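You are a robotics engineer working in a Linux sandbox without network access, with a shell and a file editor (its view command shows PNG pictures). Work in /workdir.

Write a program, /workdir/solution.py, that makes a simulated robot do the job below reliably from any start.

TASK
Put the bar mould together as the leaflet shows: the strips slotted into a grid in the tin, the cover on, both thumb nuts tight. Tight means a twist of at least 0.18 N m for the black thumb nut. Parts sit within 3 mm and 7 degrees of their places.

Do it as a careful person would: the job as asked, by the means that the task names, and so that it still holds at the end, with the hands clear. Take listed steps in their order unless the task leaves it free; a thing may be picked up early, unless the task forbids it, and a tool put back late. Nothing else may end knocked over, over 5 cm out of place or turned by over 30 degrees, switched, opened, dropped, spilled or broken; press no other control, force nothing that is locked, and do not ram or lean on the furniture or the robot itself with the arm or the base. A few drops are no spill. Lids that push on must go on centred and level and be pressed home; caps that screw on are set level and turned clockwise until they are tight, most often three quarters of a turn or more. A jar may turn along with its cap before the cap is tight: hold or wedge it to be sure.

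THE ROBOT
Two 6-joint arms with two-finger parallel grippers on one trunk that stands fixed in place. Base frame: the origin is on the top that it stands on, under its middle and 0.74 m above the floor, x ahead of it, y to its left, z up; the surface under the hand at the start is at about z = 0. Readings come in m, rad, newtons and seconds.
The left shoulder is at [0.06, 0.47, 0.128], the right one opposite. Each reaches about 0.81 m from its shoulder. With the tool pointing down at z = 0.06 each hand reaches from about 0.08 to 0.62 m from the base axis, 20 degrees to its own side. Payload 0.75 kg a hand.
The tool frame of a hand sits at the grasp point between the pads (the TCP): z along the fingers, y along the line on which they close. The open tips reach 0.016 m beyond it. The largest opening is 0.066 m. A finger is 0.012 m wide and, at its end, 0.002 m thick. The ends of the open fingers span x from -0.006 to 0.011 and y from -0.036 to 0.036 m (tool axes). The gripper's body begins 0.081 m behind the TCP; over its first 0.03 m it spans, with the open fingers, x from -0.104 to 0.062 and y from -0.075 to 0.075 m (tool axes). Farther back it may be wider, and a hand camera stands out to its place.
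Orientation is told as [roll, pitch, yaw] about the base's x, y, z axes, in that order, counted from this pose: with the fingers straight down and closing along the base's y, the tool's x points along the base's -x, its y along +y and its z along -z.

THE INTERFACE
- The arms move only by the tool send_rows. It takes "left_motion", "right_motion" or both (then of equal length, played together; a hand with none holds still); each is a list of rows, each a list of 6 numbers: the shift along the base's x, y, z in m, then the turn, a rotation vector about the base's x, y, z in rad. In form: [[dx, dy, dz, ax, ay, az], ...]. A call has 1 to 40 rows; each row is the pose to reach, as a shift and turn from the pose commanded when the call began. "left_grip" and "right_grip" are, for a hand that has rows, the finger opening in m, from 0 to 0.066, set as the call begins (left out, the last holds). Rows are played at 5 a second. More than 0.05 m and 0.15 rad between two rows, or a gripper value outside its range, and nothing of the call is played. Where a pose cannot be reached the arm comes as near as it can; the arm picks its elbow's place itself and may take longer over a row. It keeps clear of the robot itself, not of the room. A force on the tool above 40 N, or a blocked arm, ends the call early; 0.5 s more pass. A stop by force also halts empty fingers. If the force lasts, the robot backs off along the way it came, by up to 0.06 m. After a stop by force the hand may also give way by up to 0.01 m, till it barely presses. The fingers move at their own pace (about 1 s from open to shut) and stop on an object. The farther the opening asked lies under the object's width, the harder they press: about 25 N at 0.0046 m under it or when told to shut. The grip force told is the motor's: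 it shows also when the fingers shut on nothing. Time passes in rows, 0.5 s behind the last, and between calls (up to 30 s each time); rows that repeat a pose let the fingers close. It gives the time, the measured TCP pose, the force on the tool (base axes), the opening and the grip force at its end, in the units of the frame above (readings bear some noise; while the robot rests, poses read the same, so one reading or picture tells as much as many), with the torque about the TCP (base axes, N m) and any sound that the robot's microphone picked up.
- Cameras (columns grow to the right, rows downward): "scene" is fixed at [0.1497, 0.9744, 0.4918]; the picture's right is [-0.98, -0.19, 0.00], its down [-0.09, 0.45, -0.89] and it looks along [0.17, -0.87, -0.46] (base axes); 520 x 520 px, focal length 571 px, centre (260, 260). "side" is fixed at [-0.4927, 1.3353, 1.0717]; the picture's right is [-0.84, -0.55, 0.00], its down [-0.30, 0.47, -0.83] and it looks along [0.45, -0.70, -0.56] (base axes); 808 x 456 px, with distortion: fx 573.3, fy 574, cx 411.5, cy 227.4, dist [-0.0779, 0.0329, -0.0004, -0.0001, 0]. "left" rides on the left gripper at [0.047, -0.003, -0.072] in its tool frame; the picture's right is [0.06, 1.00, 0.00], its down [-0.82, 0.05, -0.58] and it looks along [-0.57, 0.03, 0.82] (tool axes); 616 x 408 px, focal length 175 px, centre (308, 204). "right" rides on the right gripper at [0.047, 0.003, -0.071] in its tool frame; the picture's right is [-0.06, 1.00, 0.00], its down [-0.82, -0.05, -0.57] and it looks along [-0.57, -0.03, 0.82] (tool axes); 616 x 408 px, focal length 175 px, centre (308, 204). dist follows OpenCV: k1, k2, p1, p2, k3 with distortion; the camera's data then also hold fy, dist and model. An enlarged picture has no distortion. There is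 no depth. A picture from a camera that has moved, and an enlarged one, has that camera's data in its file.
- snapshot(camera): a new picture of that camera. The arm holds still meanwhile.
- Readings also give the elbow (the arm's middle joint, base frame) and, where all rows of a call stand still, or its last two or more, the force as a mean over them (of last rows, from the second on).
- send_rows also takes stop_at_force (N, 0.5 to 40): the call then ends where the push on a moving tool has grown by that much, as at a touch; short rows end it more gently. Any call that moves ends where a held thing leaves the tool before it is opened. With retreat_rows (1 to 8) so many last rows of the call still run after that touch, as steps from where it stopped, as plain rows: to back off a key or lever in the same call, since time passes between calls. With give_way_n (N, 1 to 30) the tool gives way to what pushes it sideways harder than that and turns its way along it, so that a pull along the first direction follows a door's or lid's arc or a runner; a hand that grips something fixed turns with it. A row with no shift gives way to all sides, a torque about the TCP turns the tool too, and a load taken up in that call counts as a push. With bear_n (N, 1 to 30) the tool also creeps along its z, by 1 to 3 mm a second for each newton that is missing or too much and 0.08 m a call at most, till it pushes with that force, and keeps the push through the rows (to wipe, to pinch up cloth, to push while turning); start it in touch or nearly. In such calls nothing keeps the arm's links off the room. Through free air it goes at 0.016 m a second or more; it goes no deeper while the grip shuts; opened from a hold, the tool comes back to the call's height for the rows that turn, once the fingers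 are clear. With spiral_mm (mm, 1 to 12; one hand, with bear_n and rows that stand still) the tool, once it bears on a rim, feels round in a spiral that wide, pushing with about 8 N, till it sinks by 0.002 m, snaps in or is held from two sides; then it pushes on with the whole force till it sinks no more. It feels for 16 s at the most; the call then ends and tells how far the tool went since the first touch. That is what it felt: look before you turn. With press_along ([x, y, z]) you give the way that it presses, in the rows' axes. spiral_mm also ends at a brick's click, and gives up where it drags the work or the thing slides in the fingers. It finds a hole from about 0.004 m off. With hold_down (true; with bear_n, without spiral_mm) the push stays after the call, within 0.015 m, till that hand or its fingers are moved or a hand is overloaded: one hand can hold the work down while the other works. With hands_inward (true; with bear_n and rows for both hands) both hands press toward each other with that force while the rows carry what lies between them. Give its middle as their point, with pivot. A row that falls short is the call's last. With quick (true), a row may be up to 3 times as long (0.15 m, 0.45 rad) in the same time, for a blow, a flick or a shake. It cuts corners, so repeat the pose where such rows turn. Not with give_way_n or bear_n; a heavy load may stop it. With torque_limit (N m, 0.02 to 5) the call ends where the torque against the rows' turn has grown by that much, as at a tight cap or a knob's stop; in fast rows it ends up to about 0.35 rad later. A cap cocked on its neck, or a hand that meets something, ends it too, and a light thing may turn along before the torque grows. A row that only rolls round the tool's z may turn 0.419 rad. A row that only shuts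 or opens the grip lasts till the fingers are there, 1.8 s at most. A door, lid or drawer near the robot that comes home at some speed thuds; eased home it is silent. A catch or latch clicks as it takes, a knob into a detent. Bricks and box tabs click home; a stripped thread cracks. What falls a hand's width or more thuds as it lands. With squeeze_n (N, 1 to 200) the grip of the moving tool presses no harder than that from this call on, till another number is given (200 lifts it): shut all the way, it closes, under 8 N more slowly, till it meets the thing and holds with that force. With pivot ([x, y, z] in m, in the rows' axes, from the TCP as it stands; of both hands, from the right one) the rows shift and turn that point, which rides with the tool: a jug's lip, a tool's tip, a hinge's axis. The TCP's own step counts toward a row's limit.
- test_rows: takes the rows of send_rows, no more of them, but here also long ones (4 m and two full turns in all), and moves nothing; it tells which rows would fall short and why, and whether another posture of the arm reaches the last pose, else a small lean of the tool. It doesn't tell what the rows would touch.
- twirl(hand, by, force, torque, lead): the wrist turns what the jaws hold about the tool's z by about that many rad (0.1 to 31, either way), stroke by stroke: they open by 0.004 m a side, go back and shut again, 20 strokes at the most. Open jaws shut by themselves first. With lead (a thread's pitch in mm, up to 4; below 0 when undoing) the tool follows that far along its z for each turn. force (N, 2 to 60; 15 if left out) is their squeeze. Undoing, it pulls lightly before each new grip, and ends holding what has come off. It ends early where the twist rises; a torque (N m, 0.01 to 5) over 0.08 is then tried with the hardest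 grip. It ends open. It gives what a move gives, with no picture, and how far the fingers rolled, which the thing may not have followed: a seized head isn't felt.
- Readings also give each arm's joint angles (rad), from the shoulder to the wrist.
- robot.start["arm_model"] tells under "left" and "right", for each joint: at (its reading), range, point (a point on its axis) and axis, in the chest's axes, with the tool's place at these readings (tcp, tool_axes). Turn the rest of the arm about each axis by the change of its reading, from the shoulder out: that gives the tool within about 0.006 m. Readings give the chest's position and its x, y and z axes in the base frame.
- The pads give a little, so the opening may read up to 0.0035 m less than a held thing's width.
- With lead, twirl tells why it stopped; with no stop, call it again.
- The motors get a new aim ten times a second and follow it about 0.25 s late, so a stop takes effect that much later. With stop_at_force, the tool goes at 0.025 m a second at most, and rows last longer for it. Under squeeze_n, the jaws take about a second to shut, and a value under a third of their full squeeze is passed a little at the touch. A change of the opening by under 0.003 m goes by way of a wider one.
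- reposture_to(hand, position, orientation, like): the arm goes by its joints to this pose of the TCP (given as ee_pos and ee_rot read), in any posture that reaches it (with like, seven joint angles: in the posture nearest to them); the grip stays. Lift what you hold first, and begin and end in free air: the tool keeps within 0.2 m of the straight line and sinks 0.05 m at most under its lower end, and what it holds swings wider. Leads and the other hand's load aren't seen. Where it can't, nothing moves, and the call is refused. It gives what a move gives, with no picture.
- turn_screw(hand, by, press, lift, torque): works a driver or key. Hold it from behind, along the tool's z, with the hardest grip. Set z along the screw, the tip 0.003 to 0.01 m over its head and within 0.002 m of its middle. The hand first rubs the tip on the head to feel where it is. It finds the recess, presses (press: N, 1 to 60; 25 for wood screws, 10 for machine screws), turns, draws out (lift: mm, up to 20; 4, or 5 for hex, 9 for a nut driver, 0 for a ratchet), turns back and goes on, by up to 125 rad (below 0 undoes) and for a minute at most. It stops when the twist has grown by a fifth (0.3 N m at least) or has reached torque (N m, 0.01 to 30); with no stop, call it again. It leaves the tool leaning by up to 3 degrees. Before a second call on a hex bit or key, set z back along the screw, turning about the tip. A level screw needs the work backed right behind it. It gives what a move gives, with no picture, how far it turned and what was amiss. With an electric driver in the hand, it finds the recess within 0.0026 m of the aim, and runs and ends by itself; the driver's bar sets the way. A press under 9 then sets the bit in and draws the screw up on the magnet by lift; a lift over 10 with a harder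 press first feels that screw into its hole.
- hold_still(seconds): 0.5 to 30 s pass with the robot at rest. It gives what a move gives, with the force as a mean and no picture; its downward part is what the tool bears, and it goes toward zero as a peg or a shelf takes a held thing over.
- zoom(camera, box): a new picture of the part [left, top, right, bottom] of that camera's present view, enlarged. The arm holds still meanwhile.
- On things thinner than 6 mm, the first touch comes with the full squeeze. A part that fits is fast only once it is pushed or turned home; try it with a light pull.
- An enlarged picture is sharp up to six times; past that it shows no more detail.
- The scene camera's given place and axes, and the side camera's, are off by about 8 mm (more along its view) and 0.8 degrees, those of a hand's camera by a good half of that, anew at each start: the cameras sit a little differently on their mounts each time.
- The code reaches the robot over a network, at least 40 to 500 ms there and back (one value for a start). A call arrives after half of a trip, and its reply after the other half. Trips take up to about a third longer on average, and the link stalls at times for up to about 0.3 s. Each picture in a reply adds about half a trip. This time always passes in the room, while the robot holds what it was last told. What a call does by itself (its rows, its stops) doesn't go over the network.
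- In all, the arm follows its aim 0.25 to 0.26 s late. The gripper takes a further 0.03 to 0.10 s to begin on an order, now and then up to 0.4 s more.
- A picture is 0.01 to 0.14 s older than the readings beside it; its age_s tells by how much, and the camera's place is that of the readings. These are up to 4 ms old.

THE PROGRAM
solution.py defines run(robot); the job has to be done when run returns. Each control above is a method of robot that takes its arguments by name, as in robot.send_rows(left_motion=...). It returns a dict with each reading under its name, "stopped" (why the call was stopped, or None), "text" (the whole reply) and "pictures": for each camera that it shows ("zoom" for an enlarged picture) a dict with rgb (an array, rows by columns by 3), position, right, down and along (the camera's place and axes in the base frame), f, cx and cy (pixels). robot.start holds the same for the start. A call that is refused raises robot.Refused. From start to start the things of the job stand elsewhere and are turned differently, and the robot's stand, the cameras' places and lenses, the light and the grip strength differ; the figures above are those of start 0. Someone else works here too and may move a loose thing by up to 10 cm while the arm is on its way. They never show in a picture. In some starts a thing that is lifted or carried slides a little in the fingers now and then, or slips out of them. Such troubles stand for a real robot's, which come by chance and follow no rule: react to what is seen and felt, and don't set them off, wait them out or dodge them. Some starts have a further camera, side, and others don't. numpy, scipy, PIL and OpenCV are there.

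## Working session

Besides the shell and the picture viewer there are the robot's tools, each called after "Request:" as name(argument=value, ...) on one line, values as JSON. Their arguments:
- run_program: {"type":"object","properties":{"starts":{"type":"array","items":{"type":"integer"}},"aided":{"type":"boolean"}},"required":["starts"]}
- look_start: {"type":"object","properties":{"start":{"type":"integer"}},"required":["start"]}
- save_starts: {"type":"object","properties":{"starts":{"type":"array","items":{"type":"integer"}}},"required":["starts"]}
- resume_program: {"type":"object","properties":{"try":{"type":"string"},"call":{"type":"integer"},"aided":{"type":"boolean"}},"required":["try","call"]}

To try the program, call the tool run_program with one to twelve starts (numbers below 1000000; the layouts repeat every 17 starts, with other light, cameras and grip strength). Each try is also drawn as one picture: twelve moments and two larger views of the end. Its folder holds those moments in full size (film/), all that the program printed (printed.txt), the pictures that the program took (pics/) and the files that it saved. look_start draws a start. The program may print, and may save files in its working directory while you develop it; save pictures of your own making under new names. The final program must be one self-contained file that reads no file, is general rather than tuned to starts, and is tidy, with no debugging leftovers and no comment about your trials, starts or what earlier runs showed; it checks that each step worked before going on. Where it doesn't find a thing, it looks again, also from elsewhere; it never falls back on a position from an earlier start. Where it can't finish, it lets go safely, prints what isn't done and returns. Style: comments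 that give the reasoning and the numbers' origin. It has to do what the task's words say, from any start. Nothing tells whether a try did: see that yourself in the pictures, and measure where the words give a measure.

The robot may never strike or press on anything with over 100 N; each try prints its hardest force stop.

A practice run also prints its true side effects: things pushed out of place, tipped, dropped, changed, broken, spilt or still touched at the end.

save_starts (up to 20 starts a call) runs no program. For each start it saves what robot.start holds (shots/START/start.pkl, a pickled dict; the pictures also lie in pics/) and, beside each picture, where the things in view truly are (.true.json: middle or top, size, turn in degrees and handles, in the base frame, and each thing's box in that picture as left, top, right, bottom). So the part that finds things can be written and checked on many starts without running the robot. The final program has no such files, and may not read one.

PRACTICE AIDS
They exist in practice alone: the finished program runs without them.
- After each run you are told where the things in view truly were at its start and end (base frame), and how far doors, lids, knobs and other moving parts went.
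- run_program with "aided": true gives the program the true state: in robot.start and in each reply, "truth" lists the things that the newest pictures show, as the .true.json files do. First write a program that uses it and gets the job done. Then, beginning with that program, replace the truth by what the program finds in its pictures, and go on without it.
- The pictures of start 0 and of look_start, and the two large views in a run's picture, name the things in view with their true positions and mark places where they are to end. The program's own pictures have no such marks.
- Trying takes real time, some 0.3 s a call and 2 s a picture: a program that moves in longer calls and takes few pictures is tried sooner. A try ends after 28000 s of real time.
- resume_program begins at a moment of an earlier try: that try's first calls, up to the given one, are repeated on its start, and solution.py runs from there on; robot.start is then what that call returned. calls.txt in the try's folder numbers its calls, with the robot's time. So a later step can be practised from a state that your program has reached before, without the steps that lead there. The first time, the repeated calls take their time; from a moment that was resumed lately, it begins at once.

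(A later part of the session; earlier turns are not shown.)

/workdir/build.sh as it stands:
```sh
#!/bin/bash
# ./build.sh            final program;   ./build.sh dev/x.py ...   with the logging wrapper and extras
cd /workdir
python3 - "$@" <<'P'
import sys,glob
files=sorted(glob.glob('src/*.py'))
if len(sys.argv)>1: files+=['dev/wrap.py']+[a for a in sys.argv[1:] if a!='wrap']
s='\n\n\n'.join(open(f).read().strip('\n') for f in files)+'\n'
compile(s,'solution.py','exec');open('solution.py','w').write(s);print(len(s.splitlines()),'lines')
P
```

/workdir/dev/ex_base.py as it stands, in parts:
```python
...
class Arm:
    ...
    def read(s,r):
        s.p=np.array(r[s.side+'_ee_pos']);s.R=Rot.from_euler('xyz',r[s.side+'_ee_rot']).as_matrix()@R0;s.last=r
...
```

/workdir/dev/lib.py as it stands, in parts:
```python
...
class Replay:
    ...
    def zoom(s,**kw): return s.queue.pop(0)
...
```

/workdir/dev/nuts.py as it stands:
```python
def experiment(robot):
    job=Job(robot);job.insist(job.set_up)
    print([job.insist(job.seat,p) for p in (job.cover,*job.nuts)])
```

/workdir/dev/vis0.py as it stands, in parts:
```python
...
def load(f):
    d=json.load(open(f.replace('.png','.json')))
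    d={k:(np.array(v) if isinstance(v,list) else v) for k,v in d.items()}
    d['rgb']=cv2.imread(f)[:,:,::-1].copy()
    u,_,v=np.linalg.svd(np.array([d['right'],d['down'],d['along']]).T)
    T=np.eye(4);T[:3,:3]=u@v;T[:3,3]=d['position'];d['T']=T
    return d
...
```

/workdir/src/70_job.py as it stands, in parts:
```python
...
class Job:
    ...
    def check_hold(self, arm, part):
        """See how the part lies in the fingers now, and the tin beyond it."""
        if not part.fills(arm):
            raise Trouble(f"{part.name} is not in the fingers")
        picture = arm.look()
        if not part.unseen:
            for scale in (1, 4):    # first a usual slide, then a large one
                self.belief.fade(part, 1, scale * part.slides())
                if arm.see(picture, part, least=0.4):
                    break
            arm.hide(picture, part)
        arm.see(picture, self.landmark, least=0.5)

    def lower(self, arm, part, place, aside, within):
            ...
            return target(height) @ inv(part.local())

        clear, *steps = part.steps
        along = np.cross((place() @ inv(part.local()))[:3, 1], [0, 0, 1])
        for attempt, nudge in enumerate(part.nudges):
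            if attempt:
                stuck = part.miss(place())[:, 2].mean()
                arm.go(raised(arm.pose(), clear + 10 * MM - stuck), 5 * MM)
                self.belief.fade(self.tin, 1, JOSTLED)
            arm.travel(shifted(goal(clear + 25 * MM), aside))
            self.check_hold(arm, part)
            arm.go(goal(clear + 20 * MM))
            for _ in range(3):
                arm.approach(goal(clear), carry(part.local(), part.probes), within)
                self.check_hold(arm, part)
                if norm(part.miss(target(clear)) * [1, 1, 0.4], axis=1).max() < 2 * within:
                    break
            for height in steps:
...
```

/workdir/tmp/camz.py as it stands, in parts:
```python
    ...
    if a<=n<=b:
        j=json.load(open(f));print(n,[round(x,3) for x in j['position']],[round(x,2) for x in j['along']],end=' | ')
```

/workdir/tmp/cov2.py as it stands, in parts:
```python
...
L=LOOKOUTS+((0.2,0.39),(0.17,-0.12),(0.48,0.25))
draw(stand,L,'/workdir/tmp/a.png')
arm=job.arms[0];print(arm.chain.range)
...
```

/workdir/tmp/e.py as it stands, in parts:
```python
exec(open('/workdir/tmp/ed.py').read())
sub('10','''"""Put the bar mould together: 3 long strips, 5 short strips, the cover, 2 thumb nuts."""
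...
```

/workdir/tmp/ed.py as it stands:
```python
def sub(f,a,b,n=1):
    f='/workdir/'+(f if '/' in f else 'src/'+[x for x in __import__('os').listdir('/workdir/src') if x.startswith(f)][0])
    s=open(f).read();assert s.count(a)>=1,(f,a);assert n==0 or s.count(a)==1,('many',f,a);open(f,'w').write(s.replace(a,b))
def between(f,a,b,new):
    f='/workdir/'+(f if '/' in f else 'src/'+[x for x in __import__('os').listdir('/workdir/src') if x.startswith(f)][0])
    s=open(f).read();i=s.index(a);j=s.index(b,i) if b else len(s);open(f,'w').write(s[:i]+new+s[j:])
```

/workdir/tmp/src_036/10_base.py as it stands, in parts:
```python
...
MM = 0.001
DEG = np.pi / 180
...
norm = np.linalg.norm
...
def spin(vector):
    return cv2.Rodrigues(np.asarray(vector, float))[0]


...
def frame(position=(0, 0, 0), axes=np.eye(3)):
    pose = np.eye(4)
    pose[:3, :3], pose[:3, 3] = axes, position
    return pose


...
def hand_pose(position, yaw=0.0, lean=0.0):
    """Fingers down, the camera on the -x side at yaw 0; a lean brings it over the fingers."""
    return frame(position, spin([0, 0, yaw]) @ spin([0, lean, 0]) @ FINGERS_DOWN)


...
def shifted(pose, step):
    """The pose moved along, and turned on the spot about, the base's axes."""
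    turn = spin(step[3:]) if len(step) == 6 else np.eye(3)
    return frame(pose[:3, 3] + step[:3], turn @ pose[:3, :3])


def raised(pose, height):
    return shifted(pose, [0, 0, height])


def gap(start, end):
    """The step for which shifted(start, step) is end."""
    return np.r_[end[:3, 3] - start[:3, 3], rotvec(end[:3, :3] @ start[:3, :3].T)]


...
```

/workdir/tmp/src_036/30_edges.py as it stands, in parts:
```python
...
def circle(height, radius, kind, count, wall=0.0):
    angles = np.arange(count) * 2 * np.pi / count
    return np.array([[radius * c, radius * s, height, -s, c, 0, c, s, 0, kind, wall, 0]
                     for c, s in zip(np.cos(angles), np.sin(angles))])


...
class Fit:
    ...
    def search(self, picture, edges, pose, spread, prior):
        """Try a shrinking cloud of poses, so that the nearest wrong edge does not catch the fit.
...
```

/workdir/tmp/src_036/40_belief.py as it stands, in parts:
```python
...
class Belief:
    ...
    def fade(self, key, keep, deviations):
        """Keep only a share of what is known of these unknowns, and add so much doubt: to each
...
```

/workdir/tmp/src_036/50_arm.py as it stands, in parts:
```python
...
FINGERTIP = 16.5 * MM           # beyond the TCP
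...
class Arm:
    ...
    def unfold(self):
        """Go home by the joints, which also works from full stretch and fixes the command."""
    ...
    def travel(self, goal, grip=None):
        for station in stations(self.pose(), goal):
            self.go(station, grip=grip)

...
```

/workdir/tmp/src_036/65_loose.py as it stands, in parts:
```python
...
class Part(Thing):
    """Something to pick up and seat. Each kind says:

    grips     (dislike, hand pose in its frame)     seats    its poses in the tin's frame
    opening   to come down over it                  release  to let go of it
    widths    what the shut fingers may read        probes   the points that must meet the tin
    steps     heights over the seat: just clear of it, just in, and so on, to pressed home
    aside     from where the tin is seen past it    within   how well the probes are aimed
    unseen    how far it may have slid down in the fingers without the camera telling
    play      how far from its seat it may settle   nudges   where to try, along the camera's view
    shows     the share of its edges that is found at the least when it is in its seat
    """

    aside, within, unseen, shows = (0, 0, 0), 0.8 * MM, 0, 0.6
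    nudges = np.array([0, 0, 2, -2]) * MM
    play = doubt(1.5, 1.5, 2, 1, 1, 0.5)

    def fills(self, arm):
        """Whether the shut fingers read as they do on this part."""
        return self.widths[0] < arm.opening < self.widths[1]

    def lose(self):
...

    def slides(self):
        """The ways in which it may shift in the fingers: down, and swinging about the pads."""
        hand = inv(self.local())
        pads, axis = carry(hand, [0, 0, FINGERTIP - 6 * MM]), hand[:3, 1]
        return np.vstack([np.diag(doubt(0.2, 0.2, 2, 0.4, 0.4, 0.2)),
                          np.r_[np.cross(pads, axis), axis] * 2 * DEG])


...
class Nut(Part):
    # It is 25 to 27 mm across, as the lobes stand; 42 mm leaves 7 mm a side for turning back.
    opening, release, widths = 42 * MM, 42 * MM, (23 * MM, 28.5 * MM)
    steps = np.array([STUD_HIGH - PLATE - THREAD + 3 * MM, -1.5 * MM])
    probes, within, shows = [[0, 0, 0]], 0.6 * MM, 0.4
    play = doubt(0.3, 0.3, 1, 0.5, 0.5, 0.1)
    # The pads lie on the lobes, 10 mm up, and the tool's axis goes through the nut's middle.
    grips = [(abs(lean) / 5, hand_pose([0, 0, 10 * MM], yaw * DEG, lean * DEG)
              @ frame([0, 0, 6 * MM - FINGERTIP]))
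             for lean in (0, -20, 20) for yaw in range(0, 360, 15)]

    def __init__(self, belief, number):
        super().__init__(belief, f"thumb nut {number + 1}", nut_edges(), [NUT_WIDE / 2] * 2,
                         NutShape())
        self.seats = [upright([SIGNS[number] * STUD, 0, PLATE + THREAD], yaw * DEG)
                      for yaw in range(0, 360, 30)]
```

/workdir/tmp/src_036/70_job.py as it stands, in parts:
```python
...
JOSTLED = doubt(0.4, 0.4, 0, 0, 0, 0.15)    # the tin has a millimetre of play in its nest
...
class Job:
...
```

```bash
cd /workdir && python3 - <<'E'
exec(open('tmp/ed.py').read())
sub('65','''    def slides(self):''','''    def slides(self, swing):''')
sub('65','''np.r_[np.cross(pads, axis), axis] * 2 * DEG])''','''np.r_[np.cross(pads, axis), axis] * swing])''')
sub('65','''    unseen    how far it may have slid down in the fingers without the camera telling
''','''    unseen    how far it may have slid down in the fingers without the camera telling
    swing     how far it may turn about the pads between two looks, while it hangs free
''')
sub('65','''    aside, within, unseen, shows = (0, 0, 0), 0.8 * MM, 0, 0.6''','''    aside, within, unseen, swing, shows = (0, 0, 0), 0.8 * MM, 0, 2 * DEG, 0.6''')
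sub('65','''    probes, within, shows = [[0, 0, 0]], 0.6 * MM, 0.4
''','''    probes, within, shows = [[0, 0, 0]], 0.6 * MM, 0.4
    swing = 0           # it is held at its middle; a fit, left free, makes up a tilt for a disc
''')
sub('70','scale * part.slides())','scale * part.slides(part.swing))')
sub('70','''                self.belief.fade(self.tin, 1, JOSTLED)
            arm.travel(shifted(goal''','''                self.belief.fade(self.tin, 1, JOSTLED)      # the touch may have moved both
                self.belief.fade(part, 1, part.slides(3 * DEG))
            arm.travel(shifted(goal''')
E
awk 'length>100' src/*.py; ./build.sh wrap dev/nuts.py
```

```text
1700 lines
```

Request:
run_program(starts=[515,521,519,520,301,311,315,316,503,505], aided=true)

```text
start 515: the program ran to its end; ended at 397 s after 192 calls; force stops 0; side effects: none; picture: runs/038_start515/film.png
truly, at the start (base frame, m): long slotted strip middle [0.241, 0.4, 0.019], turned -90.0 degrees; long slotted strip middle [0.277, 0.4, 0.019], turned -90.0 degrees; long slotted strip middle [0.313, 0.4, 0.019], turned -90.0 degrees; short slotted strip middle [0.349, 0.4, 0.019], turned -90.0 degrees; short slotted strip middle [0.385, 0.4, 0.019], turned -90.0 degrees; short slotted strip middle [0.421, 0.4, 0.019], turned -90.0 degrees; short slotted strip middle [0.457, 0.4, 0.019], turned -90.0 degrees; short slotted strip middle [0.493, 0.4, 0.019], turned -90.0 degrees; bar mould cover middle [0.201, -0.153, 0.016], turned 157.0 degrees; black thumb nut middle [0.14, 0.346, 0.008], turned -3.0 degrees; black thumb nut middle [0.228, 0.026, 0.008], turned -42.0 degrees; thin guide pillar middle [0.437, -0.37, 0.054], turned -90.0 degrees; dark punch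 middle [0.367, -0.37, 0.032], turned -90.0 degrees; thick guide pillar middle [0.437, -0.31, 0.054], turned -90.0 degrees; brass stop pin middle [0.302, -0.37, 0.019], turned -90.0 degrees; dark punch middle [0.367, -0.31, 0.032], turned -90.0 degrees
truly, at the end (base frame, m): long slotted strip middle [0.241, 0.4, 0.019], turned -90.0 degrees; long slotted strip middle [0.277, 0.4, 0.019], turned -90.0 degrees; long slotted strip middle [0.313, 0.4, 0.019], turned -90.0 degrees; short slotted strip middle [0.349, 0.4, 0.019], turned -90.0 degrees; short slotted strip middle [0.385, 0.4, 0.019], turned -90.0 degrees; short slotted strip middle [0.421, 0.4, 0.019], turned -90.0 degrees; short slotted strip middle [0.457, 0.4, 0.019], turned -90.0 degrees; short slotted strip middle [0.493, 0.4, 0.019], turned -90.0 degrees; bar mould cover middle [0.365, 0.134, 0.058], turned 90.0 degrees; black thumb nut middle [0.366, 0.021, 0.058], turned 57.0 degrees; black thumb nut middle [0.366, 0.249, 0.058], turned 16.0 degrees; bar mould tin middle [0.366, 0.135, 0.032], turned -90.0 degrees; dark punch middle [0.367, -0.37, 0.032], turned -90.0 degrees; brass stop pin middle [0.302, -0.37, 0.019], turned -90.0 degrees; thin guide pillar middle [0.437, -0.37, 0.054], turned -90.0 degrees; dark punch middle [0.367, -0.31, 0.032], turned -90.0 degrees
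[True, True, True]
calls 193 real 485

start 521: the program ran to its end; ended at 1820 s after 764 calls; force stops 0; side effects: none; picture: runs/038_start521/film.png
truly, at the start (base frame, m): long slotted strip middle [0.241, 0.5, 0.019], turned -90.0 degrees; long slotted strip middle [0.277, 0.5, 0.019], turned -90.0 degrees; long slotted strip middle [0.313, 0.5, 0.019], turned -90.0 degrees; short slotted strip middle [0.349, 0.5, 0.019], turned -90.0 degrees; short slotted strip middle [0.385, 0.5, 0.019], turned -90.0 degrees; short slotted strip middle [0.421, 0.5, 0.019], turned -90.0 degrees; short slotted strip middle [0.457, 0.5, 0.019], turned -90.0 degrees; short slotted strip middle [0.493, 0.5, 0.019], turned -90.0 degrees; bar mould cover middle [0.363, -0.041, 0.016], turned 16.0 degrees; black thumb nut middle [0.204, 0.416, 0.008], turned 160.0 degrees; black thumb nut middle [0.168, 0.329, 0.008], turned -59.0 degrees; silver stripper bar middle [0.452, -0.495, 0.016], turned -90.0 degrees; blue punch plate middle [0.512, -0.495, 0.017], turned -90.0 degrees; round die middle [0.247, -0.42, 0.014], turned -90.0 degrees; thin guide pillar middle [0.437, -0.27, 0.054], turned -90.0 degrees; dark punch middle [0.367, -0.27, 0.032], turned -90.0 degrees
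truly, at the end (base frame, m): long slotted strip middle [0.241, 0.5, 0.019], turned -90.0 degrees; long slotted strip middle [0.277, 0.5, 0.019], turned -90.0 degrees; long slotted strip middle [0.313, 0.5, 0.019], turned -90.0 degrees; short slotted strip middle [0.349, 0.5, 0.019], turned -90.0 degrees; short slotted strip middle [0.385, 0.5, 0.019], turned -90.0 degrees; short slotted strip middle [0.421, 0.5, 0.019], turned -90.0 degrees; short slotted strip middle [0.457, 0.5, 0.019], turned -90.0 degrees; short slotted strip middle [0.493, 0.5, 0.019], turned -90.0 degrees; bar mould cover middle [0.367, 0.236, 0.058], turned -90.0 degrees; black thumb nut middle [0.366, 0.349, 0.058], turned 161.0 degrees; black thumb nut middle [0.115, 0.41, 0.008], turned -68.0 degrees; round die middle [0.247, -0.42, 0.014], turned -90.0 degrees; round die middle [0.247, -0.365, 0.014], turned -90.0 degrees; dark punch middle [0.367, -0.27, 0.032], turned -90.0 degrees; brass stop pin middle [0.302, -0.27, 0.019], turned -90.0 degrees; thin guide pillar middle [0.437, -0.27, 0.054], turned -90.0 degrees
Trouble: thumb nut 1 is not where it was
Trouble: thumb nut 2 was not found
Trouble: thumb nut 2 was not found
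Trouble: thumb nut 2 was not found
Trouble: thumb nut 2 was not found
Trouble: thumb nut 2 was not found
Trouble: thumb nut 2 was not found
[True, True, False]
calls 765 real 2122

start 519: the program ran to its end; ended at 353 s after 163 calls; force stops 0; side effects: none; picture: runs/038_start519/film.png
truly, at the start (base frame, m): long slotted strip middle [0.241, 0.4, 0.019], turned -90.0 degrees; long slotted strip middle [0.277, 0.4, 0.019], turned -90.0 degrees; long slotted strip middle [0.313, 0.4, 0.019], turned -90.0 degrees; short slotted strip middle [0.349, 0.4, 0.019], turned -90.0 degrees; short slotted strip middle [0.385, 0.4, 0.019], turned -90.0 degrees; short slotted strip middle [0.421, 0.4, 0.019], turned -90.0 degrees; short slotted strip middle [0.457, 0.4, 0.019], turned -90.0 degrees; short slotted strip middle [0.493, 0.4, 0.019], turned -90.0 degrees; bar mould cover middle [0.248, -0.127, 0.016], turned 163.0 degrees; black thumb nut middle [0.471, 0.087, 0.008], turned -81.0 degrees; black thumb nut middle [0.241, 0.103, 0.008], turned -29.0 degrees; thin guide pillar middle [0.437, -0.37, 0.054], turned -90.0 degrees; dark punch middle [0.367, -0.37, 0.032], turned -90.0 degrees; thick guide pillar middle [0.437, -0.31, 0.054], turned -90.0 degrees; brass stop pin middle [0.302, -0.37, 0.019], turned -90.0 degrees; dark punch middle [0.367, -0.31, 0.032], turned -90.0 degrees
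truly, at the end (base frame, m): long slotted strip middle [0.241, 0.4, 0.019], turned -90.0 degrees; long slotted strip middle [0.277, 0.4, 0.019], turned -90.0 degrees; long slotted strip middle [0.313, 0.4, 0.019], turned -90.0 degrees; short slotted strip middle [0.349, 0.4, 0.019], turned -90.0 degrees; short slotted strip middle [0.385, 0.4, 0.019], turned -90.0 degrees; short slotted strip middle [0.421, 0.4, 0.019], turned -90.0 degrees; short slotted strip middle [0.457, 0.4, 0.019], turned -90.0 degrees; short slotted strip middle [0.493, 0.4, 0.019], turned -90.0 degrees; bar mould cover middle [0.366, 0.135, 0.058], turned 90.0 degrees; black thumb nut middle [0.367, 0.021, 0.058], turned -80.0 degrees; black thumb nut middle [0.366, 0.249, 0.058], turned 32.0 degrees; bar mould tin middle [0.366, 0.135, 0.032], turned -90.0 degrees; dark punch middle [0.367, -0.37, 0.032], turned -90.0 degrees; brass stop pin middle [0.302, -0.37, 0.019], turned -90.0 degrees; thin guide pillar middle [0.437, -0.37, 0.054], turned -90.0 degrees; dark punch middle [0.367, -0.31, 0.032], turned -90.0 degrees
[True, True, True]
calls 164 real 422

start 520: the program ran to its end; ended at 265 s after 150 calls; force stops 0; side effects: none; picture: runs/038_start520/film.png
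truly, at the start (base frame, m): long slotted strip middle [0.191, 0.5, 0.019], turned -90.0 degrees; long slotted strip middle [0.227, 0.5, 0.019], turned -90.0 degrees; long slotted strip middle [0.263, 0.5, 0.019], turned -90.0 degrees; short slotted strip middle [0.299, 0.5, 0.019], turned -90.0 degrees; short slotted strip middle [0.335, 0.5, 0.019], turned -90.0 degrees; short slotted strip middle [0.371, 0.5, 0.019], turned -90.0 degrees; short slotted strip middle [0.407, 0.5, 0.019], turned -90.0 degrees; short slotted strip middle [0.443, 0.5, 0.019], turned -90.0 degrees; bar mould cover middle [0.279, -0.049, 0.016], turned -164.0 degrees; black thumb nut middle [0.191, 0.214, 0.008], turned -52.0 degrees; black thumb nut middle [0.435, 0.169, 0.008], turned -164.0 degrees; silver stripper bar middle [0.402, -0.495, 0.016], turned -90.0 degrees; blue punch plate middle [0.462, -0.495, 0.017], turned -90.0 degrees; leaflet middle [0.596, -0.495, 0.133], turned -90.0 degrees; thin guide pillar middle [0.387, -0.27, 0.054], turned -90.0 degrees; dark punch middle [0.317, -0.27, 0.032], turned -90.0 degrees
truly, at the end (base frame, m): long slotted strip middle [0.191, 0.5, 0.019], turned -90.0 degrees; long slotted strip middle [0.227, 0.5, 0.019], turned -90.0 degrees; long slotted strip middle [0.263, 0.5, 0.019], turned -90.0 degrees; short slotted strip middle [0.299, 0.5, 0.019], turned -90.0 degrees; short slotted strip middle [0.335, 0.5, 0.019], turned -90.0 degrees; short slotted strip middle [0.371, 0.5, 0.019], turned -90.0 degrees; short slotted strip middle [0.407, 0.5, 0.019], turned -90.0 degrees; short slotted strip middle [0.443, 0.5, 0.019], turned -90.0 degrees; bar mould cover middle [0.318, 0.234, 0.058], turned 90.0 degrees; black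 thumb nut middle [0.317, 0.121, 0.058], turned 6.0 degrees; black thumb nut middle [0.317, 0.349, 0.058], turned 16.0 degrees; bar mould tin middle [0.317, 0.235, 0.032], turned -90.0 degrees; dark punch middle [0.317, -0.27, 0.032], turned -90.0 degrees; round die middle [0.197, -0.42, 0.014], turned -90.0 degrees; thin guide pillar middle [0.387, -0.27, 0.054], turned -90.0 degrees; silver stripper bar middle [0.402, -0.495, 0.016], turned -90.0 degrees
[True, True, True]
calls 151 real 378

start 301: the program ran to its end; ended at 322 s after 172 calls; force stops 0; side effects: none; picture: runs/038_start301/film.png
truly, at the start (base frame, m): long slotted strip middle [0.241, 0.4, 0.019], turned -90.0 degrees; long slotted strip middle [0.277, 0.4, 0.019], turned -90.0 degrees; long slotted strip middle [0.313, 0.4, 0.019], turned -90.0 degrees; short slotted strip middle [0.349, 0.4, 0.019], turned -90.0 degrees; short slotted strip middle [0.385, 0.4, 0.019], turned -90.0 degrees; short slotted strip middle [0.421, 0.4, 0.019], turned -90.0 degrees; short slotted strip middle [0.457, 0.4, 0.019], turned -90.0 degrees; short slotted strip middle [0.493, 0.4, 0.019], turned -90.0 degrees; bar mould cover middle [0.227, -0.112, 0.016], turned 166.0 degrees; black thumb nut middle [0.177, 0.087, 0.008], turned -34.0 degrees; black thumb nut middle [0.483, 0.074, 0.008], turned -150.0 degrees; thin guide pillar middle [0.437, -0.37, 0.054], turned -90.0 degrees; dark punch middle [0.367, -0.37, 0.032], turned -90.0 degrees; thick guide pillar middle [0.437, -0.31, 0.054], turned -90.0 degrees; brass stop pin middle [0.302, -0.37, 0.019], turned -90.0 degrees; dark punch middle [0.367, -0.31, 0.032], turned -90.0 degrees
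truly, at the end (base frame, m): long slotted strip middle [0.241, 0.4, 0.019], turned -90.0 degrees; long slotted strip middle [0.277, 0.4, 0.019], turned -90.0 degrees; long slotted strip middle [0.313, 0.4, 0.019], turned -90.0 degrees; short slotted strip middle [0.349, 0.4, 0.019], turned -90.0 degrees; short slotted strip middle [0.385, 0.4, 0.019], turned -90.0 degrees; short slotted strip middle [0.421, 0.4, 0.019], turned -90.0 degrees; short slotted strip middle [0.457, 0.4, 0.019], turned -90.0 degrees; short slotted strip middle [0.493, 0.4, 0.019], turned -90.0 degrees; bar mould cover middle [0.367, 0.135, 0.058], turned 90.0 degrees; black thumb nut middle [0.367, 0.02, 0.058], turned 25.0 degrees; black thumb nut middle [0.367, 0.248, 0.058], turned 31.0 degrees; bar mould tin middle [0.367, 0.134, 0.032], turned -90.0 degrees; dark punch middle [0.367, -0.37, 0.032], turned -90.0 degrees; brass stop pin middle [0.302, -0.37, 0.019], turned -90.0 degrees; round die middle [0.247, -0.465, 0.014], turned -90.0 degrees; dark punch middle [0.367, -0.31, 0.032], turned -90.0 degrees
Trouble: thumb nut 1 is not where it was
[True, True, True]
calls 173 real 438

start 311: the program ran to its end; ended at 291 s after 184 calls; force stops 0; side effects: none; picture: runs/038_start311/film.png
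truly, at the start (base frame, m): long slotted strip middle [0.241, 0.4, 0.019], turned -90.0 degrees; long slotted strip middle [0.277, 0.4, 0.019], turned -90.0 degrees; long slotted strip middle [0.313, 0.4, 0.019], turned -90.0 degrees; short slotted strip middle [0.349, 0.4, 0.019], turned -90.0 degrees; short slotted strip middle [0.385, 0.4, 0.019], turned -90.0 degrees; short slotted strip middle [0.421, 0.4, 0.019], turned -90.0 degrees; short slotted strip middle [0.457, 0.4, 0.019], turned -90.0 degrees; short slotted strip middle [0.493, 0.4, 0.019], turned -90.0 degrees; bar mould cover middle [0.201, -0.153, 0.016], turned 157.0 degrees; black thumb nut middle [0.14, 0.346, 0.008], turned -3.0 degrees; black thumb nut middle [0.228, 0.026, 0.008], turned -42.0 degrees; thin guide pillar middle [0.437, -0.37, 0.054], turned -90.0 degrees; dark punch middle [0.367, -0.37, 0.032], turned -90.0 degrees; thick guide pillar middle [0.437, -0.31, 0.054], turned -90.0 degrees; brass stop pin middle [0.302, -0.37, 0.019], turned -90.0 degrees; dark punch middle [0.367, -0.31, 0.032], turned -90.0 degrees
truly, at the end (base frame, m): long slotted strip middle [0.241, 0.4, 0.019], turned -90.0 degrees; long slotted strip middle [0.277, 0.4, 0.019], turned -90.0 degrees; long slotted strip middle [0.313, 0.4, 0.019], turned -90.0 degrees; short slotted strip middle [0.349, 0.4, 0.019], turned -90.0 degrees; short slotted strip middle [0.385, 0.4, 0.019], turned -90.0 degrees; short slotted strip middle [0.421, 0.4, 0.019], turned -90.0 degrees; short slotted strip middle [0.457, 0.4, 0.019], turned -90.0 degrees; short slotted strip middle [0.493, 0.4, 0.019], turned -90.0 degrees; bar mould cover middle [0.367, 0.134, 0.058], turned 90.0 degrees; black thumb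 nut middle [0.367, 0.021, 0.058], turned 58.0 degrees; black thumb nut middle [0.367, 0.249, 0.058], turned 17.0 degrees; bar mould tin middle [0.367, 0.135, 0.032], turned -90.0 degrees; dark punch middle [0.367, -0.37, 0.032], turned -90.0 degrees; brass stop pin middle [0.302, -0.37, 0.019], turned -90.0 degrees; dark punch middle [0.367, -0.31, 0.032], turned -90.0 degrees; thin guide pillar middle [0.437, -0.37, 0.054], turned -90.0 degrees
[True, True, True]
calls 185 real 406

start 315: the program ran to its end; ended at 336 s after 157 calls; force stops 0; side effects: none; picture: runs/038_start315/film.png
truly, at the start (base frame, m): long slotted strip middle [0.241, 0.4, 0.019], turned -90.0 degrees; long slotted strip middle [0.277, 0.4, 0.019], turned -90.0 degrees; long slotted strip middle [0.313, 0.4, 0.019], turned -90.0 degrees; short slotted strip middle [0.349, 0.4, 0.019], turned -90.0 degrees; short slotted strip middle [0.385, 0.4, 0.019], turned -90.0 degrees; short slotted strip middle [0.421, 0.4, 0.019], turned -90.0 degrees; short slotted strip middle [0.457, 0.4, 0.019], turned -90.0 degrees; short slotted strip middle [0.493, 0.4, 0.019], turned -90.0 degrees; bar mould cover middle [0.248, -0.127, 0.016], turned 163.0 degrees; black thumb nut middle [0.471, 0.087, 0.008], turned -81.0 degrees; black thumb nut middle [0.241, 0.103, 0.008], turned -29.0 degrees; thin guide pillar middle [0.437, -0.37, 0.054], turned -90.0 degrees; dark punch middle [0.367, -0.37, 0.032], turned -90.0 degrees; thick guide pillar middle [0.437, -0.31, 0.054], turned -90.0 degrees; brass stop pin middle [0.302, -0.37, 0.019], turned -90.0 degrees; dark punch middle [0.367, -0.31, 0.032], turned -90.0 degrees
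truly, at the end (base frame, m): long slotted strip middle [0.241, 0.4, 0.019], turned -90.0 degrees; long slotted strip middle [0.277, 0.4, 0.019], turned -90.0 degrees; long slotted strip middle [0.313, 0.4, 0.019], turned -90.0 degrees; short slotted strip middle [0.349, 0.4, 0.019], turned -90.0 degrees; short slotted strip middle [0.385, 0.4, 0.019], turned -90.0 degrees; short slotted strip middle [0.421, 0.4, 0.019], turned -90.0 degrees; short slotted strip middle [0.457, 0.4, 0.019], turned -90.0 degrees; short slotted strip middle [0.493, 0.4, 0.019], turned -90.0 degrees; bar mould cover middle [0.365, 0.135, 0.058], turned 90.0 degrees; black thumb nut middle [0.366, 0.021, 0.058], turned -80.0 degrees; black thumb nut middle [0.366, 0.249, 0.058], turned 32.0 degrees; bar mould tin middle [0.366, 0.135, 0.032], turned -90.0 degrees; dark punch middle [0.367, -0.37, 0.032], turned -90.0 degrees; brass stop pin middle [0.302, -0.37, 0.019], turned -90.0 degrees; thin guide pillar middle [0.437, -0.37, 0.054], turned -90.0 degrees; dark punch middle [0.367, -0.31, 0.032], turned -90.0 degrees
[True, True, True]
calls 158 real 448

start 316: the program ran to its end; ended at 273 s after 156 calls; force stops 0; side effects: none; picture: runs/038_start316/film.png
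truly, at the start (base frame, m): long slotted strip middle [0.191, 0.5, 0.019], turned -90.0 degrees; long slotted strip middle [0.227, 0.5, 0.019], turned -90.0 degrees; long slotted strip middle [0.263, 0.5, 0.019], turned -90.0 degrees; short slotted strip middle [0.299, 0.5, 0.019], turned -90.0 degrees; short slotted strip middle [0.335, 0.5, 0.019], turned -90.0 degrees; short slotted strip middle [0.371, 0.5, 0.019], turned -90.0 degrees; short slotted strip middle [0.407, 0.5, 0.019], turned -90.0 degrees; short slotted strip middle [0.443, 0.5, 0.019], turned -90.0 degrees; bar mould cover middle [0.279, -0.049, 0.016], turned -164.0 degrees; black thumb nut middle [0.191, 0.214, 0.008], turned -52.0 degrees; black thumb nut middle [0.435, 0.169, 0.008], turned -164.0 degrees; silver stripper bar middle [0.402, -0.495, 0.016], turned -90.0 degrees; blue punch plate middle [0.462, -0.495, 0.017], turned -90.0 degrees; leaflet middle [0.596, -0.495, 0.133], turned -90.0 degrees; thin guide pillar middle [0.387, -0.27, 0.054], turned -90.0 degrees; dark punch middle [0.317, -0.27, 0.032], turned -90.0 degrees
truly, at the end (base frame, m): long slotted strip middle [0.191, 0.5, 0.019], turned -90.0 degrees; long slotted strip middle [0.227, 0.5, 0.019], turned -90.0 degrees; long slotted strip middle [0.263, 0.5, 0.019], turned -90.0 degrees; short slotted strip middle [0.299, 0.5, 0.019], turned -90.0 degrees; short slotted strip middle [0.335, 0.5, 0.019], turned -90.0 degrees; short slotted strip middle [0.371, 0.5, 0.019], turned -90.0 degrees; short slotted strip middle [0.407, 0.5, 0.019], turned -90.0 degrees; short slotted strip middle [0.443, 0.5, 0.019], turned -90.0 degrees; bar mould cover middle [0.317, 0.236, 0.058], turned 90.0 degrees; black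 thumb nut middle [0.318, 0.121, 0.058], turned 7.0 degrees; black thumb nut middle [0.317, 0.349, 0.058], turned 16.0 degrees; bar mould tin middle [0.317, 0.235, 0.032], turned -90.0 degrees; dark punch middle [0.317, -0.27, 0.032], turned -90.0 degrees; round die middle [0.197, -0.42, 0.014], turned -90.0 degrees; thin guide pillar middle [0.387, -0.27, 0.054], turned -90.0 degrees; silver stripper bar middle [0.402, -0.495, 0.016], turned -90.0 degrees
[True, True, True]
calls 157 real 360

start 503: the program ran to its end; ended at 262 s after 154 calls; force stops 0; side effects: none; picture: runs/038_start503/film.png
truly, at the start (base frame, m): long slotted strip middle [0.191, 0.5, 0.019], turned -90.0 degrees; long slotted strip middle [0.227, 0.5, 0.019], turned -90.0 degrees; long slotted strip middle [0.263, 0.5, 0.019], turned -90.0 degrees; short slotted strip middle [0.299, 0.5, 0.019], turned -90.0 degrees; short slotted strip middle [0.335, 0.5, 0.019], turned -90.0 degrees; short slotted strip middle [0.371, 0.5, 0.019], turned -90.0 degrees; short slotted strip middle [0.407, 0.5, 0.019], turned -90.0 degrees; short slotted strip middle [0.443, 0.5, 0.019], turned -90.0 degrees; bar mould cover middle [0.279, -0.049, 0.016], turned -164.0 degrees; black thumb nut middle [0.191, 0.214, 0.008], turned -52.0 degrees; black thumb nut middle [0.435, 0.169, 0.008], turned -164.0 degrees; silver stripper bar middle [0.402, -0.495, 0.016], turned -90.0 degrees; blue punch plate middle [0.462, -0.495, 0.017], turned -90.0 degrees; leaflet middle [0.596, -0.495, 0.133], turned -90.0 degrees; thin guide pillar middle [0.387, -0.27, 0.054], turned -90.0 degrees; dark punch middle [0.317, -0.27, 0.032], turned -90.0 degrees
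truly, at the end (base frame, m): long slotted strip middle [0.191, 0.5, 0.019], turned -90.0 degrees; long slotted strip middle [0.227, 0.5, 0.019], turned -90.0 degrees; long slotted strip middle [0.263, 0.5, 0.019], turned -90.0 degrees; short slotted strip middle [0.299, 0.5, 0.019], turned -90.0 degrees; short slotted strip middle [0.335, 0.5, 0.019], turned -90.0 degrees; short slotted strip middle [0.371, 0.5, 0.019], turned -90.0 degrees; short slotted strip middle [0.407, 0.5, 0.019], turned -90.0 degrees; short slotted strip middle [0.443, 0.5, 0.019], turned -90.0 degrees; bar mould cover middle [0.318, 0.235, 0.058], turned 90.0 degrees; black thumb nut middle [0.317, 0.12, 0.058], turned 8.0 degrees; black thumb nut middle [0.317, 0.348, 0.058], turned 16.0 degrees; bar mould tin middle [0.317, 0.234, 0.032], turned -90.0 degrees; dark punch middle [0.317, -0.27, 0.032], turned -90.0 degrees; round die middle [0.197, -0.42, 0.014], turned -90.0 degrees; thin guide pillar middle [0.387, -0.27, 0.054], turned -90.0 degrees; silver stripper bar middle [0.402, -0.495, 0.016], turned -90.0 degrees
[True, True, True]
calls 155 real 381

start 505: the program ran to its end; ended at 292 s after 175 calls; force stops 0; side effects: none; picture: runs/038_start505/film.png
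truly, at the start (base frame, m): long slotted strip middle [0.241, 0.4, 0.019], turned -90.0 degrees; long slotted strip middle [0.277, 0.4, 0.019], turned -90.0 degrees; long slotted strip middle [0.313, 0.4, 0.019], turned -90.0 degrees; short slotted strip middle [0.349, 0.4, 0.019], turned -90.0 degrees; short slotted strip middle [0.385, 0.4, 0.019], turned -90.0 degrees; short slotted strip middle [0.421, 0.4, 0.019], turned -90.0 degrees; short slotted strip middle [0.457, 0.4, 0.019], turned -90.0 degrees; short slotted strip middle [0.493, 0.4, 0.019], turned -90.0 degrees; bar mould cover middle [0.227, -0.112, 0.016], turned 166.0 degrees; black thumb nut middle [0.177, 0.087, 0.008], turned -34.0 degrees; black thumb nut middle [0.483, 0.074, 0.008], turned -150.0 degrees; thin guide pillar middle [0.437, -0.37, 0.054], turned -90.0 degrees; dark punch middle [0.367, -0.37, 0.032], turned -90.0 degrees; thick guide pillar middle [0.437, -0.31, 0.054], turned -90.0 degrees; brass stop pin middle [0.302, -0.37, 0.019], turned -90.0 degrees; dark punch middle [0.367, -0.31, 0.032], turned -90.0 degrees
truly, at the end (base frame, m): long slotted strip middle [0.241, 0.4, 0.019], turned -90.0 degrees; long slotted strip middle [0.277, 0.4, 0.019], turned -90.0 degrees; long slotted strip middle [0.313, 0.4, 0.019], turned -90.0 degrees; short slotted strip middle [0.349, 0.4, 0.019], turned -90.0 degrees; short slotted strip middle [0.385, 0.4, 0.019], turned -90.0 degrees; short slotted strip middle [0.421, 0.4, 0.019], turned -90.0 degrees; short slotted strip middle [0.457, 0.4, 0.019], turned -90.0 degrees; short slotted strip middle [0.493, 0.4, 0.019], turned -90.0 degrees; bar mould cover middle [0.368, 0.135, 0.058], turned 90.0 degrees; black thumb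 nut middle [0.367, 0.248, 0.058], turned 26.0 degrees; black thumb nut middle [0.368, 0.02, 0.058], turned -144.0 degrees; bar mould tin middle [0.367, 0.134, 0.032], turned -90.0 degrees; dark punch middle [0.367, -0.37, 0.032], turned -90.0 degrees; brass stop pin middle [0.302, -0.37, 0.019], turned -90.0 degrees; round die middle [0.247, -0.465, 0.014], turned -90.0 degrees; dark punch middle [0.367, -0.31, 0.032], turned -90.0 degrees
[True, True, True]
calls 176 real 419
```

```bash
cd /workdir && cat > tmp/nutseq.py <<'E'
import glob,re,sys,numpy as np
for f in sorted(glob.glob('runs/%s_*/trace.txt'%sys.argv[1])):
    rows=[];seq=[]
    for l in open(f):
        if '>>> pick thumb' in l:
            if seq: rows.append(seq)
            seq=[]
        if 'see' in l and 'thumb nut' in l and 'HELD' in l:
            st=np.array(re.search(r' st \[([^\]]*)\]',l).group(1).split(),float)
            m=re.search(r'tilt (\d+)/([\d.]+)',l)
            seq.append('%s%.1f/%.1f/%s'%('' if ' OK ' in l else 'x',np.hypot(st[3],st[4])/17.45,st[2],m and m.group(1)))
    if seq: rows.append(seq)
    print(f[5:17],' || '.join(' '.join(s) for s in rows))
E
python3 tmp/nutseq.py 038; ls runs/038_start521/film | head -20; grep -n "TROUBLE\|>>> pick\|>>> find" runs/038_start521/trace.txt | head -20
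```

```text
038_start301 0.1/1.4/0 0.4/1.1/0 0.6/0.9/1 || 0.1/0.1/1 0.2/0.0/0 0.3/0.0/0
038_start311 0.1/-0.1/0 0.3/-0.4/1 0.4/-0.4/0 4.1/-0.2/3 4.3/-0.1/1 || 0.0/-0.6/0 0.1/-0.4/0 0.5/-0.4/0 0.8/-0.3/1
038_start315 0.1/-0.1/1 0.2/-0.4/1 0.3/-0.4/1 || 0.3/-0.3/1 0.5/-0.6/1 0.6/-0.6/1
038_start316 0.1/0.8/0 0.5/2.3/1 0.8/2.7/1 || 0.0/-0.3/0 0.2/-0.6/0 0.5/-0.6/0
038_start503 0.3/0.1/0 0.2/0.6/1 0.1/0.8/0 || 0.1/-0.1/0 0.2/-0.2/0 0.4/-0.3/0
038_start505 0.3/-0.4/1 0.5/-0.7/1 0.7/-0.8/1 || 0.0/-0.9/0 0.2/-1.9/4 0.3/-2.1/3 0.8/-2.5/3 0.9/-2.6/2
038_start515 0.1/-0.5/0 0.3/-0.9/0 1.0/-0.9/1 1.6/-1.1/1 || 0.0/-0.8/0 0.1/-0.7/0 0.1/-0.5/0
038_start519 0.3/-0.7/0 0.6/-1.1/1 1.0/-1.2/1 || 0.1/-1.0/0 0.2/-0.9/1 0.1/-1.2/0
038_start520 0.1/0.7/0 0.6/2.5/1 0.6/2.7/1 || 0.1/-0.1/0 0.3/-0.3/0 0.4/-0.3/0
038_start521 0.2/-0.7/1 0.3/-0.6/1 0.5/-0.6/1
00_0s.png
01_63s.png
02_112s.png
03_162s.png
04_255s.png
05_407s.png
06_641s.png
07_847s.png
08_1045s.png
09_1225s.png
10_1515s.png
11_1820s.png
1:#2 >>> find the tin clock 2.8
14:#12 >>> find the rack clock 26.6
24:#16 >>> find the cover clock 35.6
52:#31 >>> pick the cover clock 70.1
81:#54 >>> find the cover clock 110.5
95:#62 >>> pick the cover clock 124.9
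129:#89 >>> find thumb nut 1 clock 174.2
139:#93 >>> pick thumb nut 1 clock 178.8
145:#98 TROUBLE thumb nut 1 is not where it was
147:#99 >>> find thumb nut 1 clock 193.1
159:#105 >>> pick thumb nut 1 clock 199.6
206:#144 >>> find thumb nut 2 clock 262.4
385:#249 TROUBLE thumb nut 2 was not found
386:#249 >>> find thumb nut 2 clock 534.5
574:#360 TROUBLE thumb nut 2 was not found
575:#360 >>> find thumb nut 2 clock 819.4
766:#473 TROUBLE thumb nut 2 was not found
767:#473 >>> find thumb nut 2 clock 1093.1
909:#556 TROUBLE thumb nut 2 was not found
910:#556 >>> find thumb nut 2 clock 1297.4
```

View /workdir/runs/038_start521/film.png

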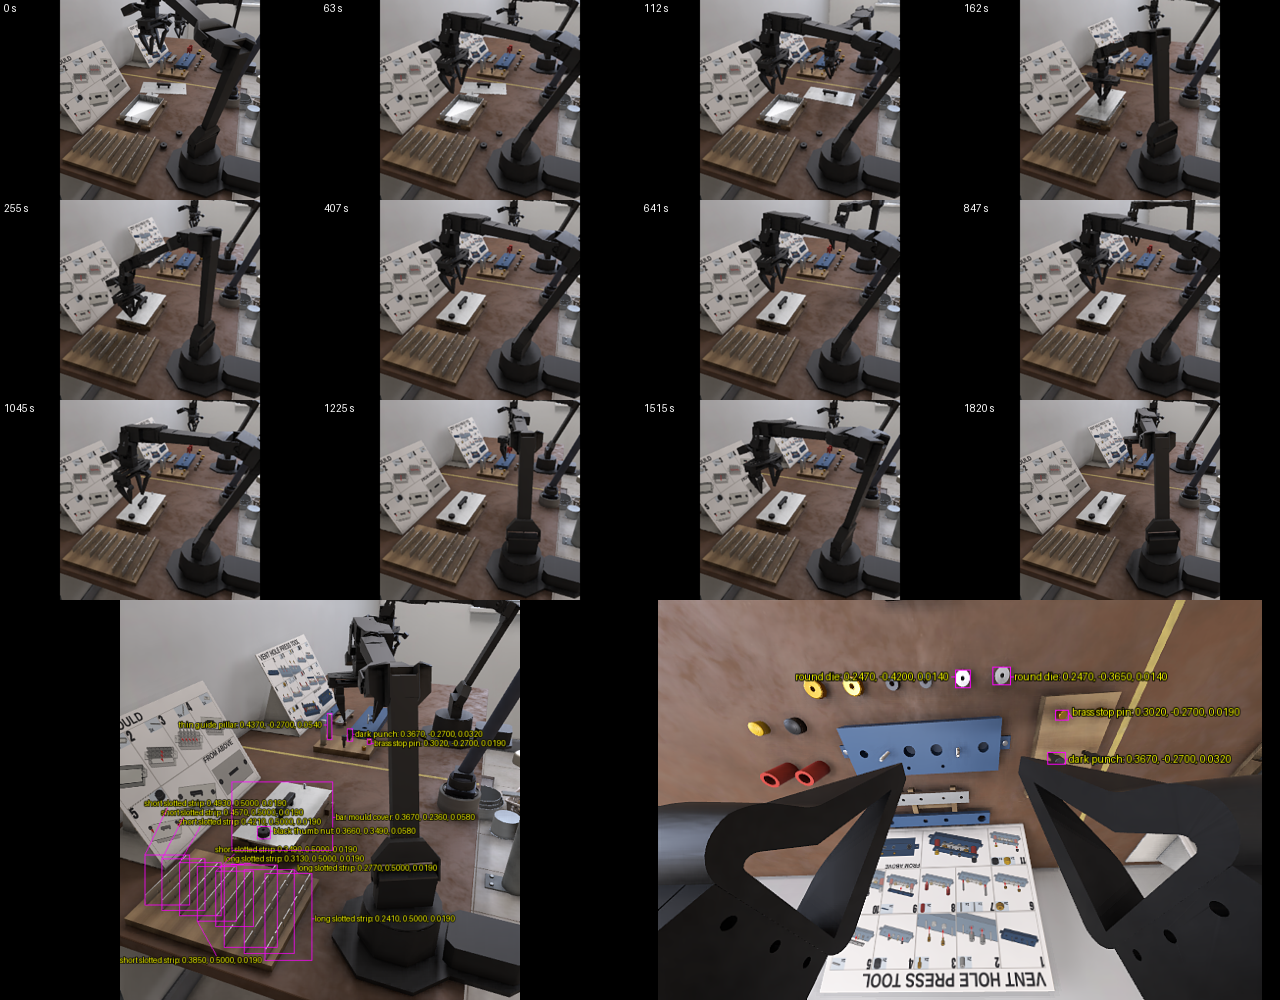

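```bash
cd /workdir && python3 - <<'E'
import glob,json,cv2,numpy as np
out=[]
for f in sorted(glob.glob('runs/038_start521/pics/*zoom.json')):
    j=json.load(open(f));a=np.array(j['along']);p=np.array(j['position'])
    if p[2]>0.26 and a[2]<-0.9:
        n=f.split('/')[-1][:3];
        v=np.array([0.115,0.41,0.016])-p;u=(j['cx']+j['f']*v@j['right']/(v@a),j['cy']+j['f']*v@j['down']/(v@a))
        im=cv2.imread(f.replace('.json','.png'));im=(255*(im/255.)**0.6).astype(np.uint8);cv2.circle(im,tuple(int(x) for x in u),45,(0,255,255),1);cv2.putText(im,n,(5,25),0,0.8,(0,255,255),2);out.append(im)
print(len(out),out[0].shape)
cv2.imwrite('tmp/a.png',np.hstack(out[:2]))
E
```

```text
10 (408, 616, 3)
```

View /workdir/tmp/a.png

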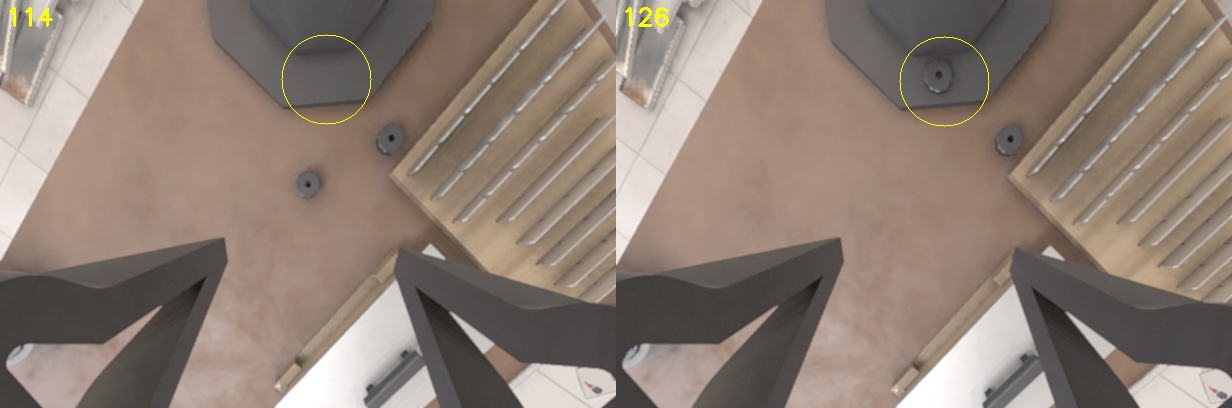

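```bash
cd /workdir && cat > dev/reach2.py <<'E'
def experiment(robot):
    import re
    job=Job(robot);arm=job.arms[0];arm.unfold()
    out=-47*DEG;u=np.array([np.cos(out),np.sin(out),0]);S=arm.shoulder*[1,1,0]
    res=[];first=True
    for lean in (0,15,30,45,60,-20,-40):
      for side in (0,25,-25):
        line=''
        for yaw in (0,30,60,90,135,180,-90,-45):
            def P(r): return hand_pose(S+r*u+[0,0,10*MM],out+yaw*DEG,lean*DEG)@frame(axes=spin([side*DEG,0,0]))@frame([0,0,4*MM-FINGERTIP])
            rs=np.arange(0.24,0.06,-0.006)
            way=[hand_pose(S+.28*u+[0,0,.2],out),raised(P(.26),.1)]+[P(r) for r in rs]
            rows=[np.zeros(6)]
            for w in way:
                row=gap(arm.command,w);beyond = row - 2 * np.pi * np.r_[0, 0, 0, row[3:]] / (norm(row[3:]) + 1e-9)
                rows.append(min(row, beyond, key=lambda c: norm(c - rows[-1])))
            t=robot.r.test_rows(left_motion=np.array(rows[1:]).tolist())['text']
            if first: print(t[:900]);first=False
            m=re.findall(r'rows? (\d+)',t)
            k=int(m[0])-3 if m and 'short' in t else len(rs)
            line+=' %4.0f'%(rs[k-1]*1000 if k>0 else 999)
        print(lean,side,line)
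E
./build.sh wrap dev/reach2.py
```

```text
1719 lines
```

Request:
run_program(starts=[521], aided=true)

```text
start 521: the program ran to its end; ended at 56 s after 169 calls; force stops 0; side effects: none; picture: runs/039_start521/film.png
truly, at the start (base frame, m): long slotted strip middle [0.241, 0.5, 0.019], turned -90.0 degrees; long slotted strip middle [0.277, 0.5, 0.019], turned -90.0 degrees; long slotted strip middle [0.313, 0.5, 0.019], turned -90.0 degrees; short slotted strip middle [0.349, 0.5, 0.019], turned -90.0 degrees; short slotted strip middle [0.385, 0.5, 0.019], turned -90.0 degrees; short slotted strip middle [0.421, 0.5, 0.019], turned -90.0 degrees; short slotted strip middle [0.457, 0.5, 0.019], turned -90.0 degrees; short slotted strip middle [0.493, 0.5, 0.019], turned -90.0 degrees; bar mould cover middle [0.363, -0.041, 0.016], turned 16.0 degrees; black thumb nut middle [0.204, 0.416, 0.008], turned 160.0 degrees; black thumb nut middle [0.168, 0.329, 0.008], turned -59.0 degrees; silver stripper bar middle [0.452, -0.495, 0.016], turned -90.0 degrees; blue punch plate middle [0.512, -0.495, 0.017], turned -90.0 degrees; round die middle [0.247, -0.42, 0.014], turned -90.0 degrees; thin guide pillar middle [0.437, -0.27, 0.054], turned -90.0 degrees; dark punch middle [0.367, -0.27, 0.032], turned -90.0 degrees
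truly, at the end (base frame, m): long slotted strip middle [0.241, 0.5, 0.019], turned -90.0 degrees; long slotted strip middle [0.277, 0.5, 0.019], turned -90.0 degrees; long slotted strip middle [0.313, 0.5, 0.019], turned -90.0 degrees; short slotted strip middle [0.349, 0.5, 0.019], turned -90.0 degrees; short slotted strip middle [0.385, 0.5, 0.019], turned -90.0 degrees; short slotted strip middle [0.421, 0.5, 0.019], turned -90.0 degrees; short slotted strip middle [0.457, 0.5, 0.019], turned -90.0 degrees; short slotted strip middle [0.493, 0.5, 0.019], turned -90.0 degrees; bar mould cover middle [0.363, -0.041, 0.016], turned 16.0 degrees; black thumb nut middle [0.204, 0.416, 0.008], turned 160.0 degrees; black thumb nut middle [0.168, 0.329, 0.008], turned -59.0 degrees; silver stripper bar middle [0.452, -0.495, 0.016], turned -90.0 degrees; blue punch plate middle [0.512, -0.495, 0.017], turned -90.0 degrees; round die middle [0.247, -0.42, 0.014], turned -90.0 degrees; thin guide pillar middle [0.437, -0.27, 0.054], turned -90.0 degrees; dark punch middle [0.367, -0.27, 0.032], turned -90.0 degrees
left hand would fall short: row 21, 22, 23, 24, 25, 26, 27, 28, 29, 30, 31, 32 (row 21: the arm would meet the robot's body; short by 0.008 m and 0.0 rad; no clear posture reaches the last pose from here)
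0 0   138  168  186  180  174  999  180  174
0 25   162  186  216  234  999  999  150  156
0 -25   150  156  156  150  156  156  234  192
15 0   120  150  174  180  186  999  180  156
15 25   120  156  198  234  999  234  150  138
15 -25   126  138  150  150  174  240  234  168
30 0   114  138  162  180  210  999  174  138
30 25   114  144  186  234  999  999  150  132
30 -25   114  132  144  150  180  999  228  150
45 0   108  132  156  180  240  999  168  132
45 25   108  138  180  228  999  999  150  126
45 -25   108  126  144  150  198  999  216  144
60 0   102  120  150  174  999  999  162  120
60 25    96  126  168  222  999  999  144  114
60 -25    96  114  132  150  204  999  210  138
-20 0   210  186  204  180  144  999  180  192
-20 25   204  216  234  234  999  999  150  174
-20 -25   192  180  162  150  132  999  234  216
-40 0   228  228  210  174  132  999  186  228
-40 25   222  234  999  222  999  999  156  192
-40 -25   210  204  162  150  120  999  234  999
calls 2 real 135
```

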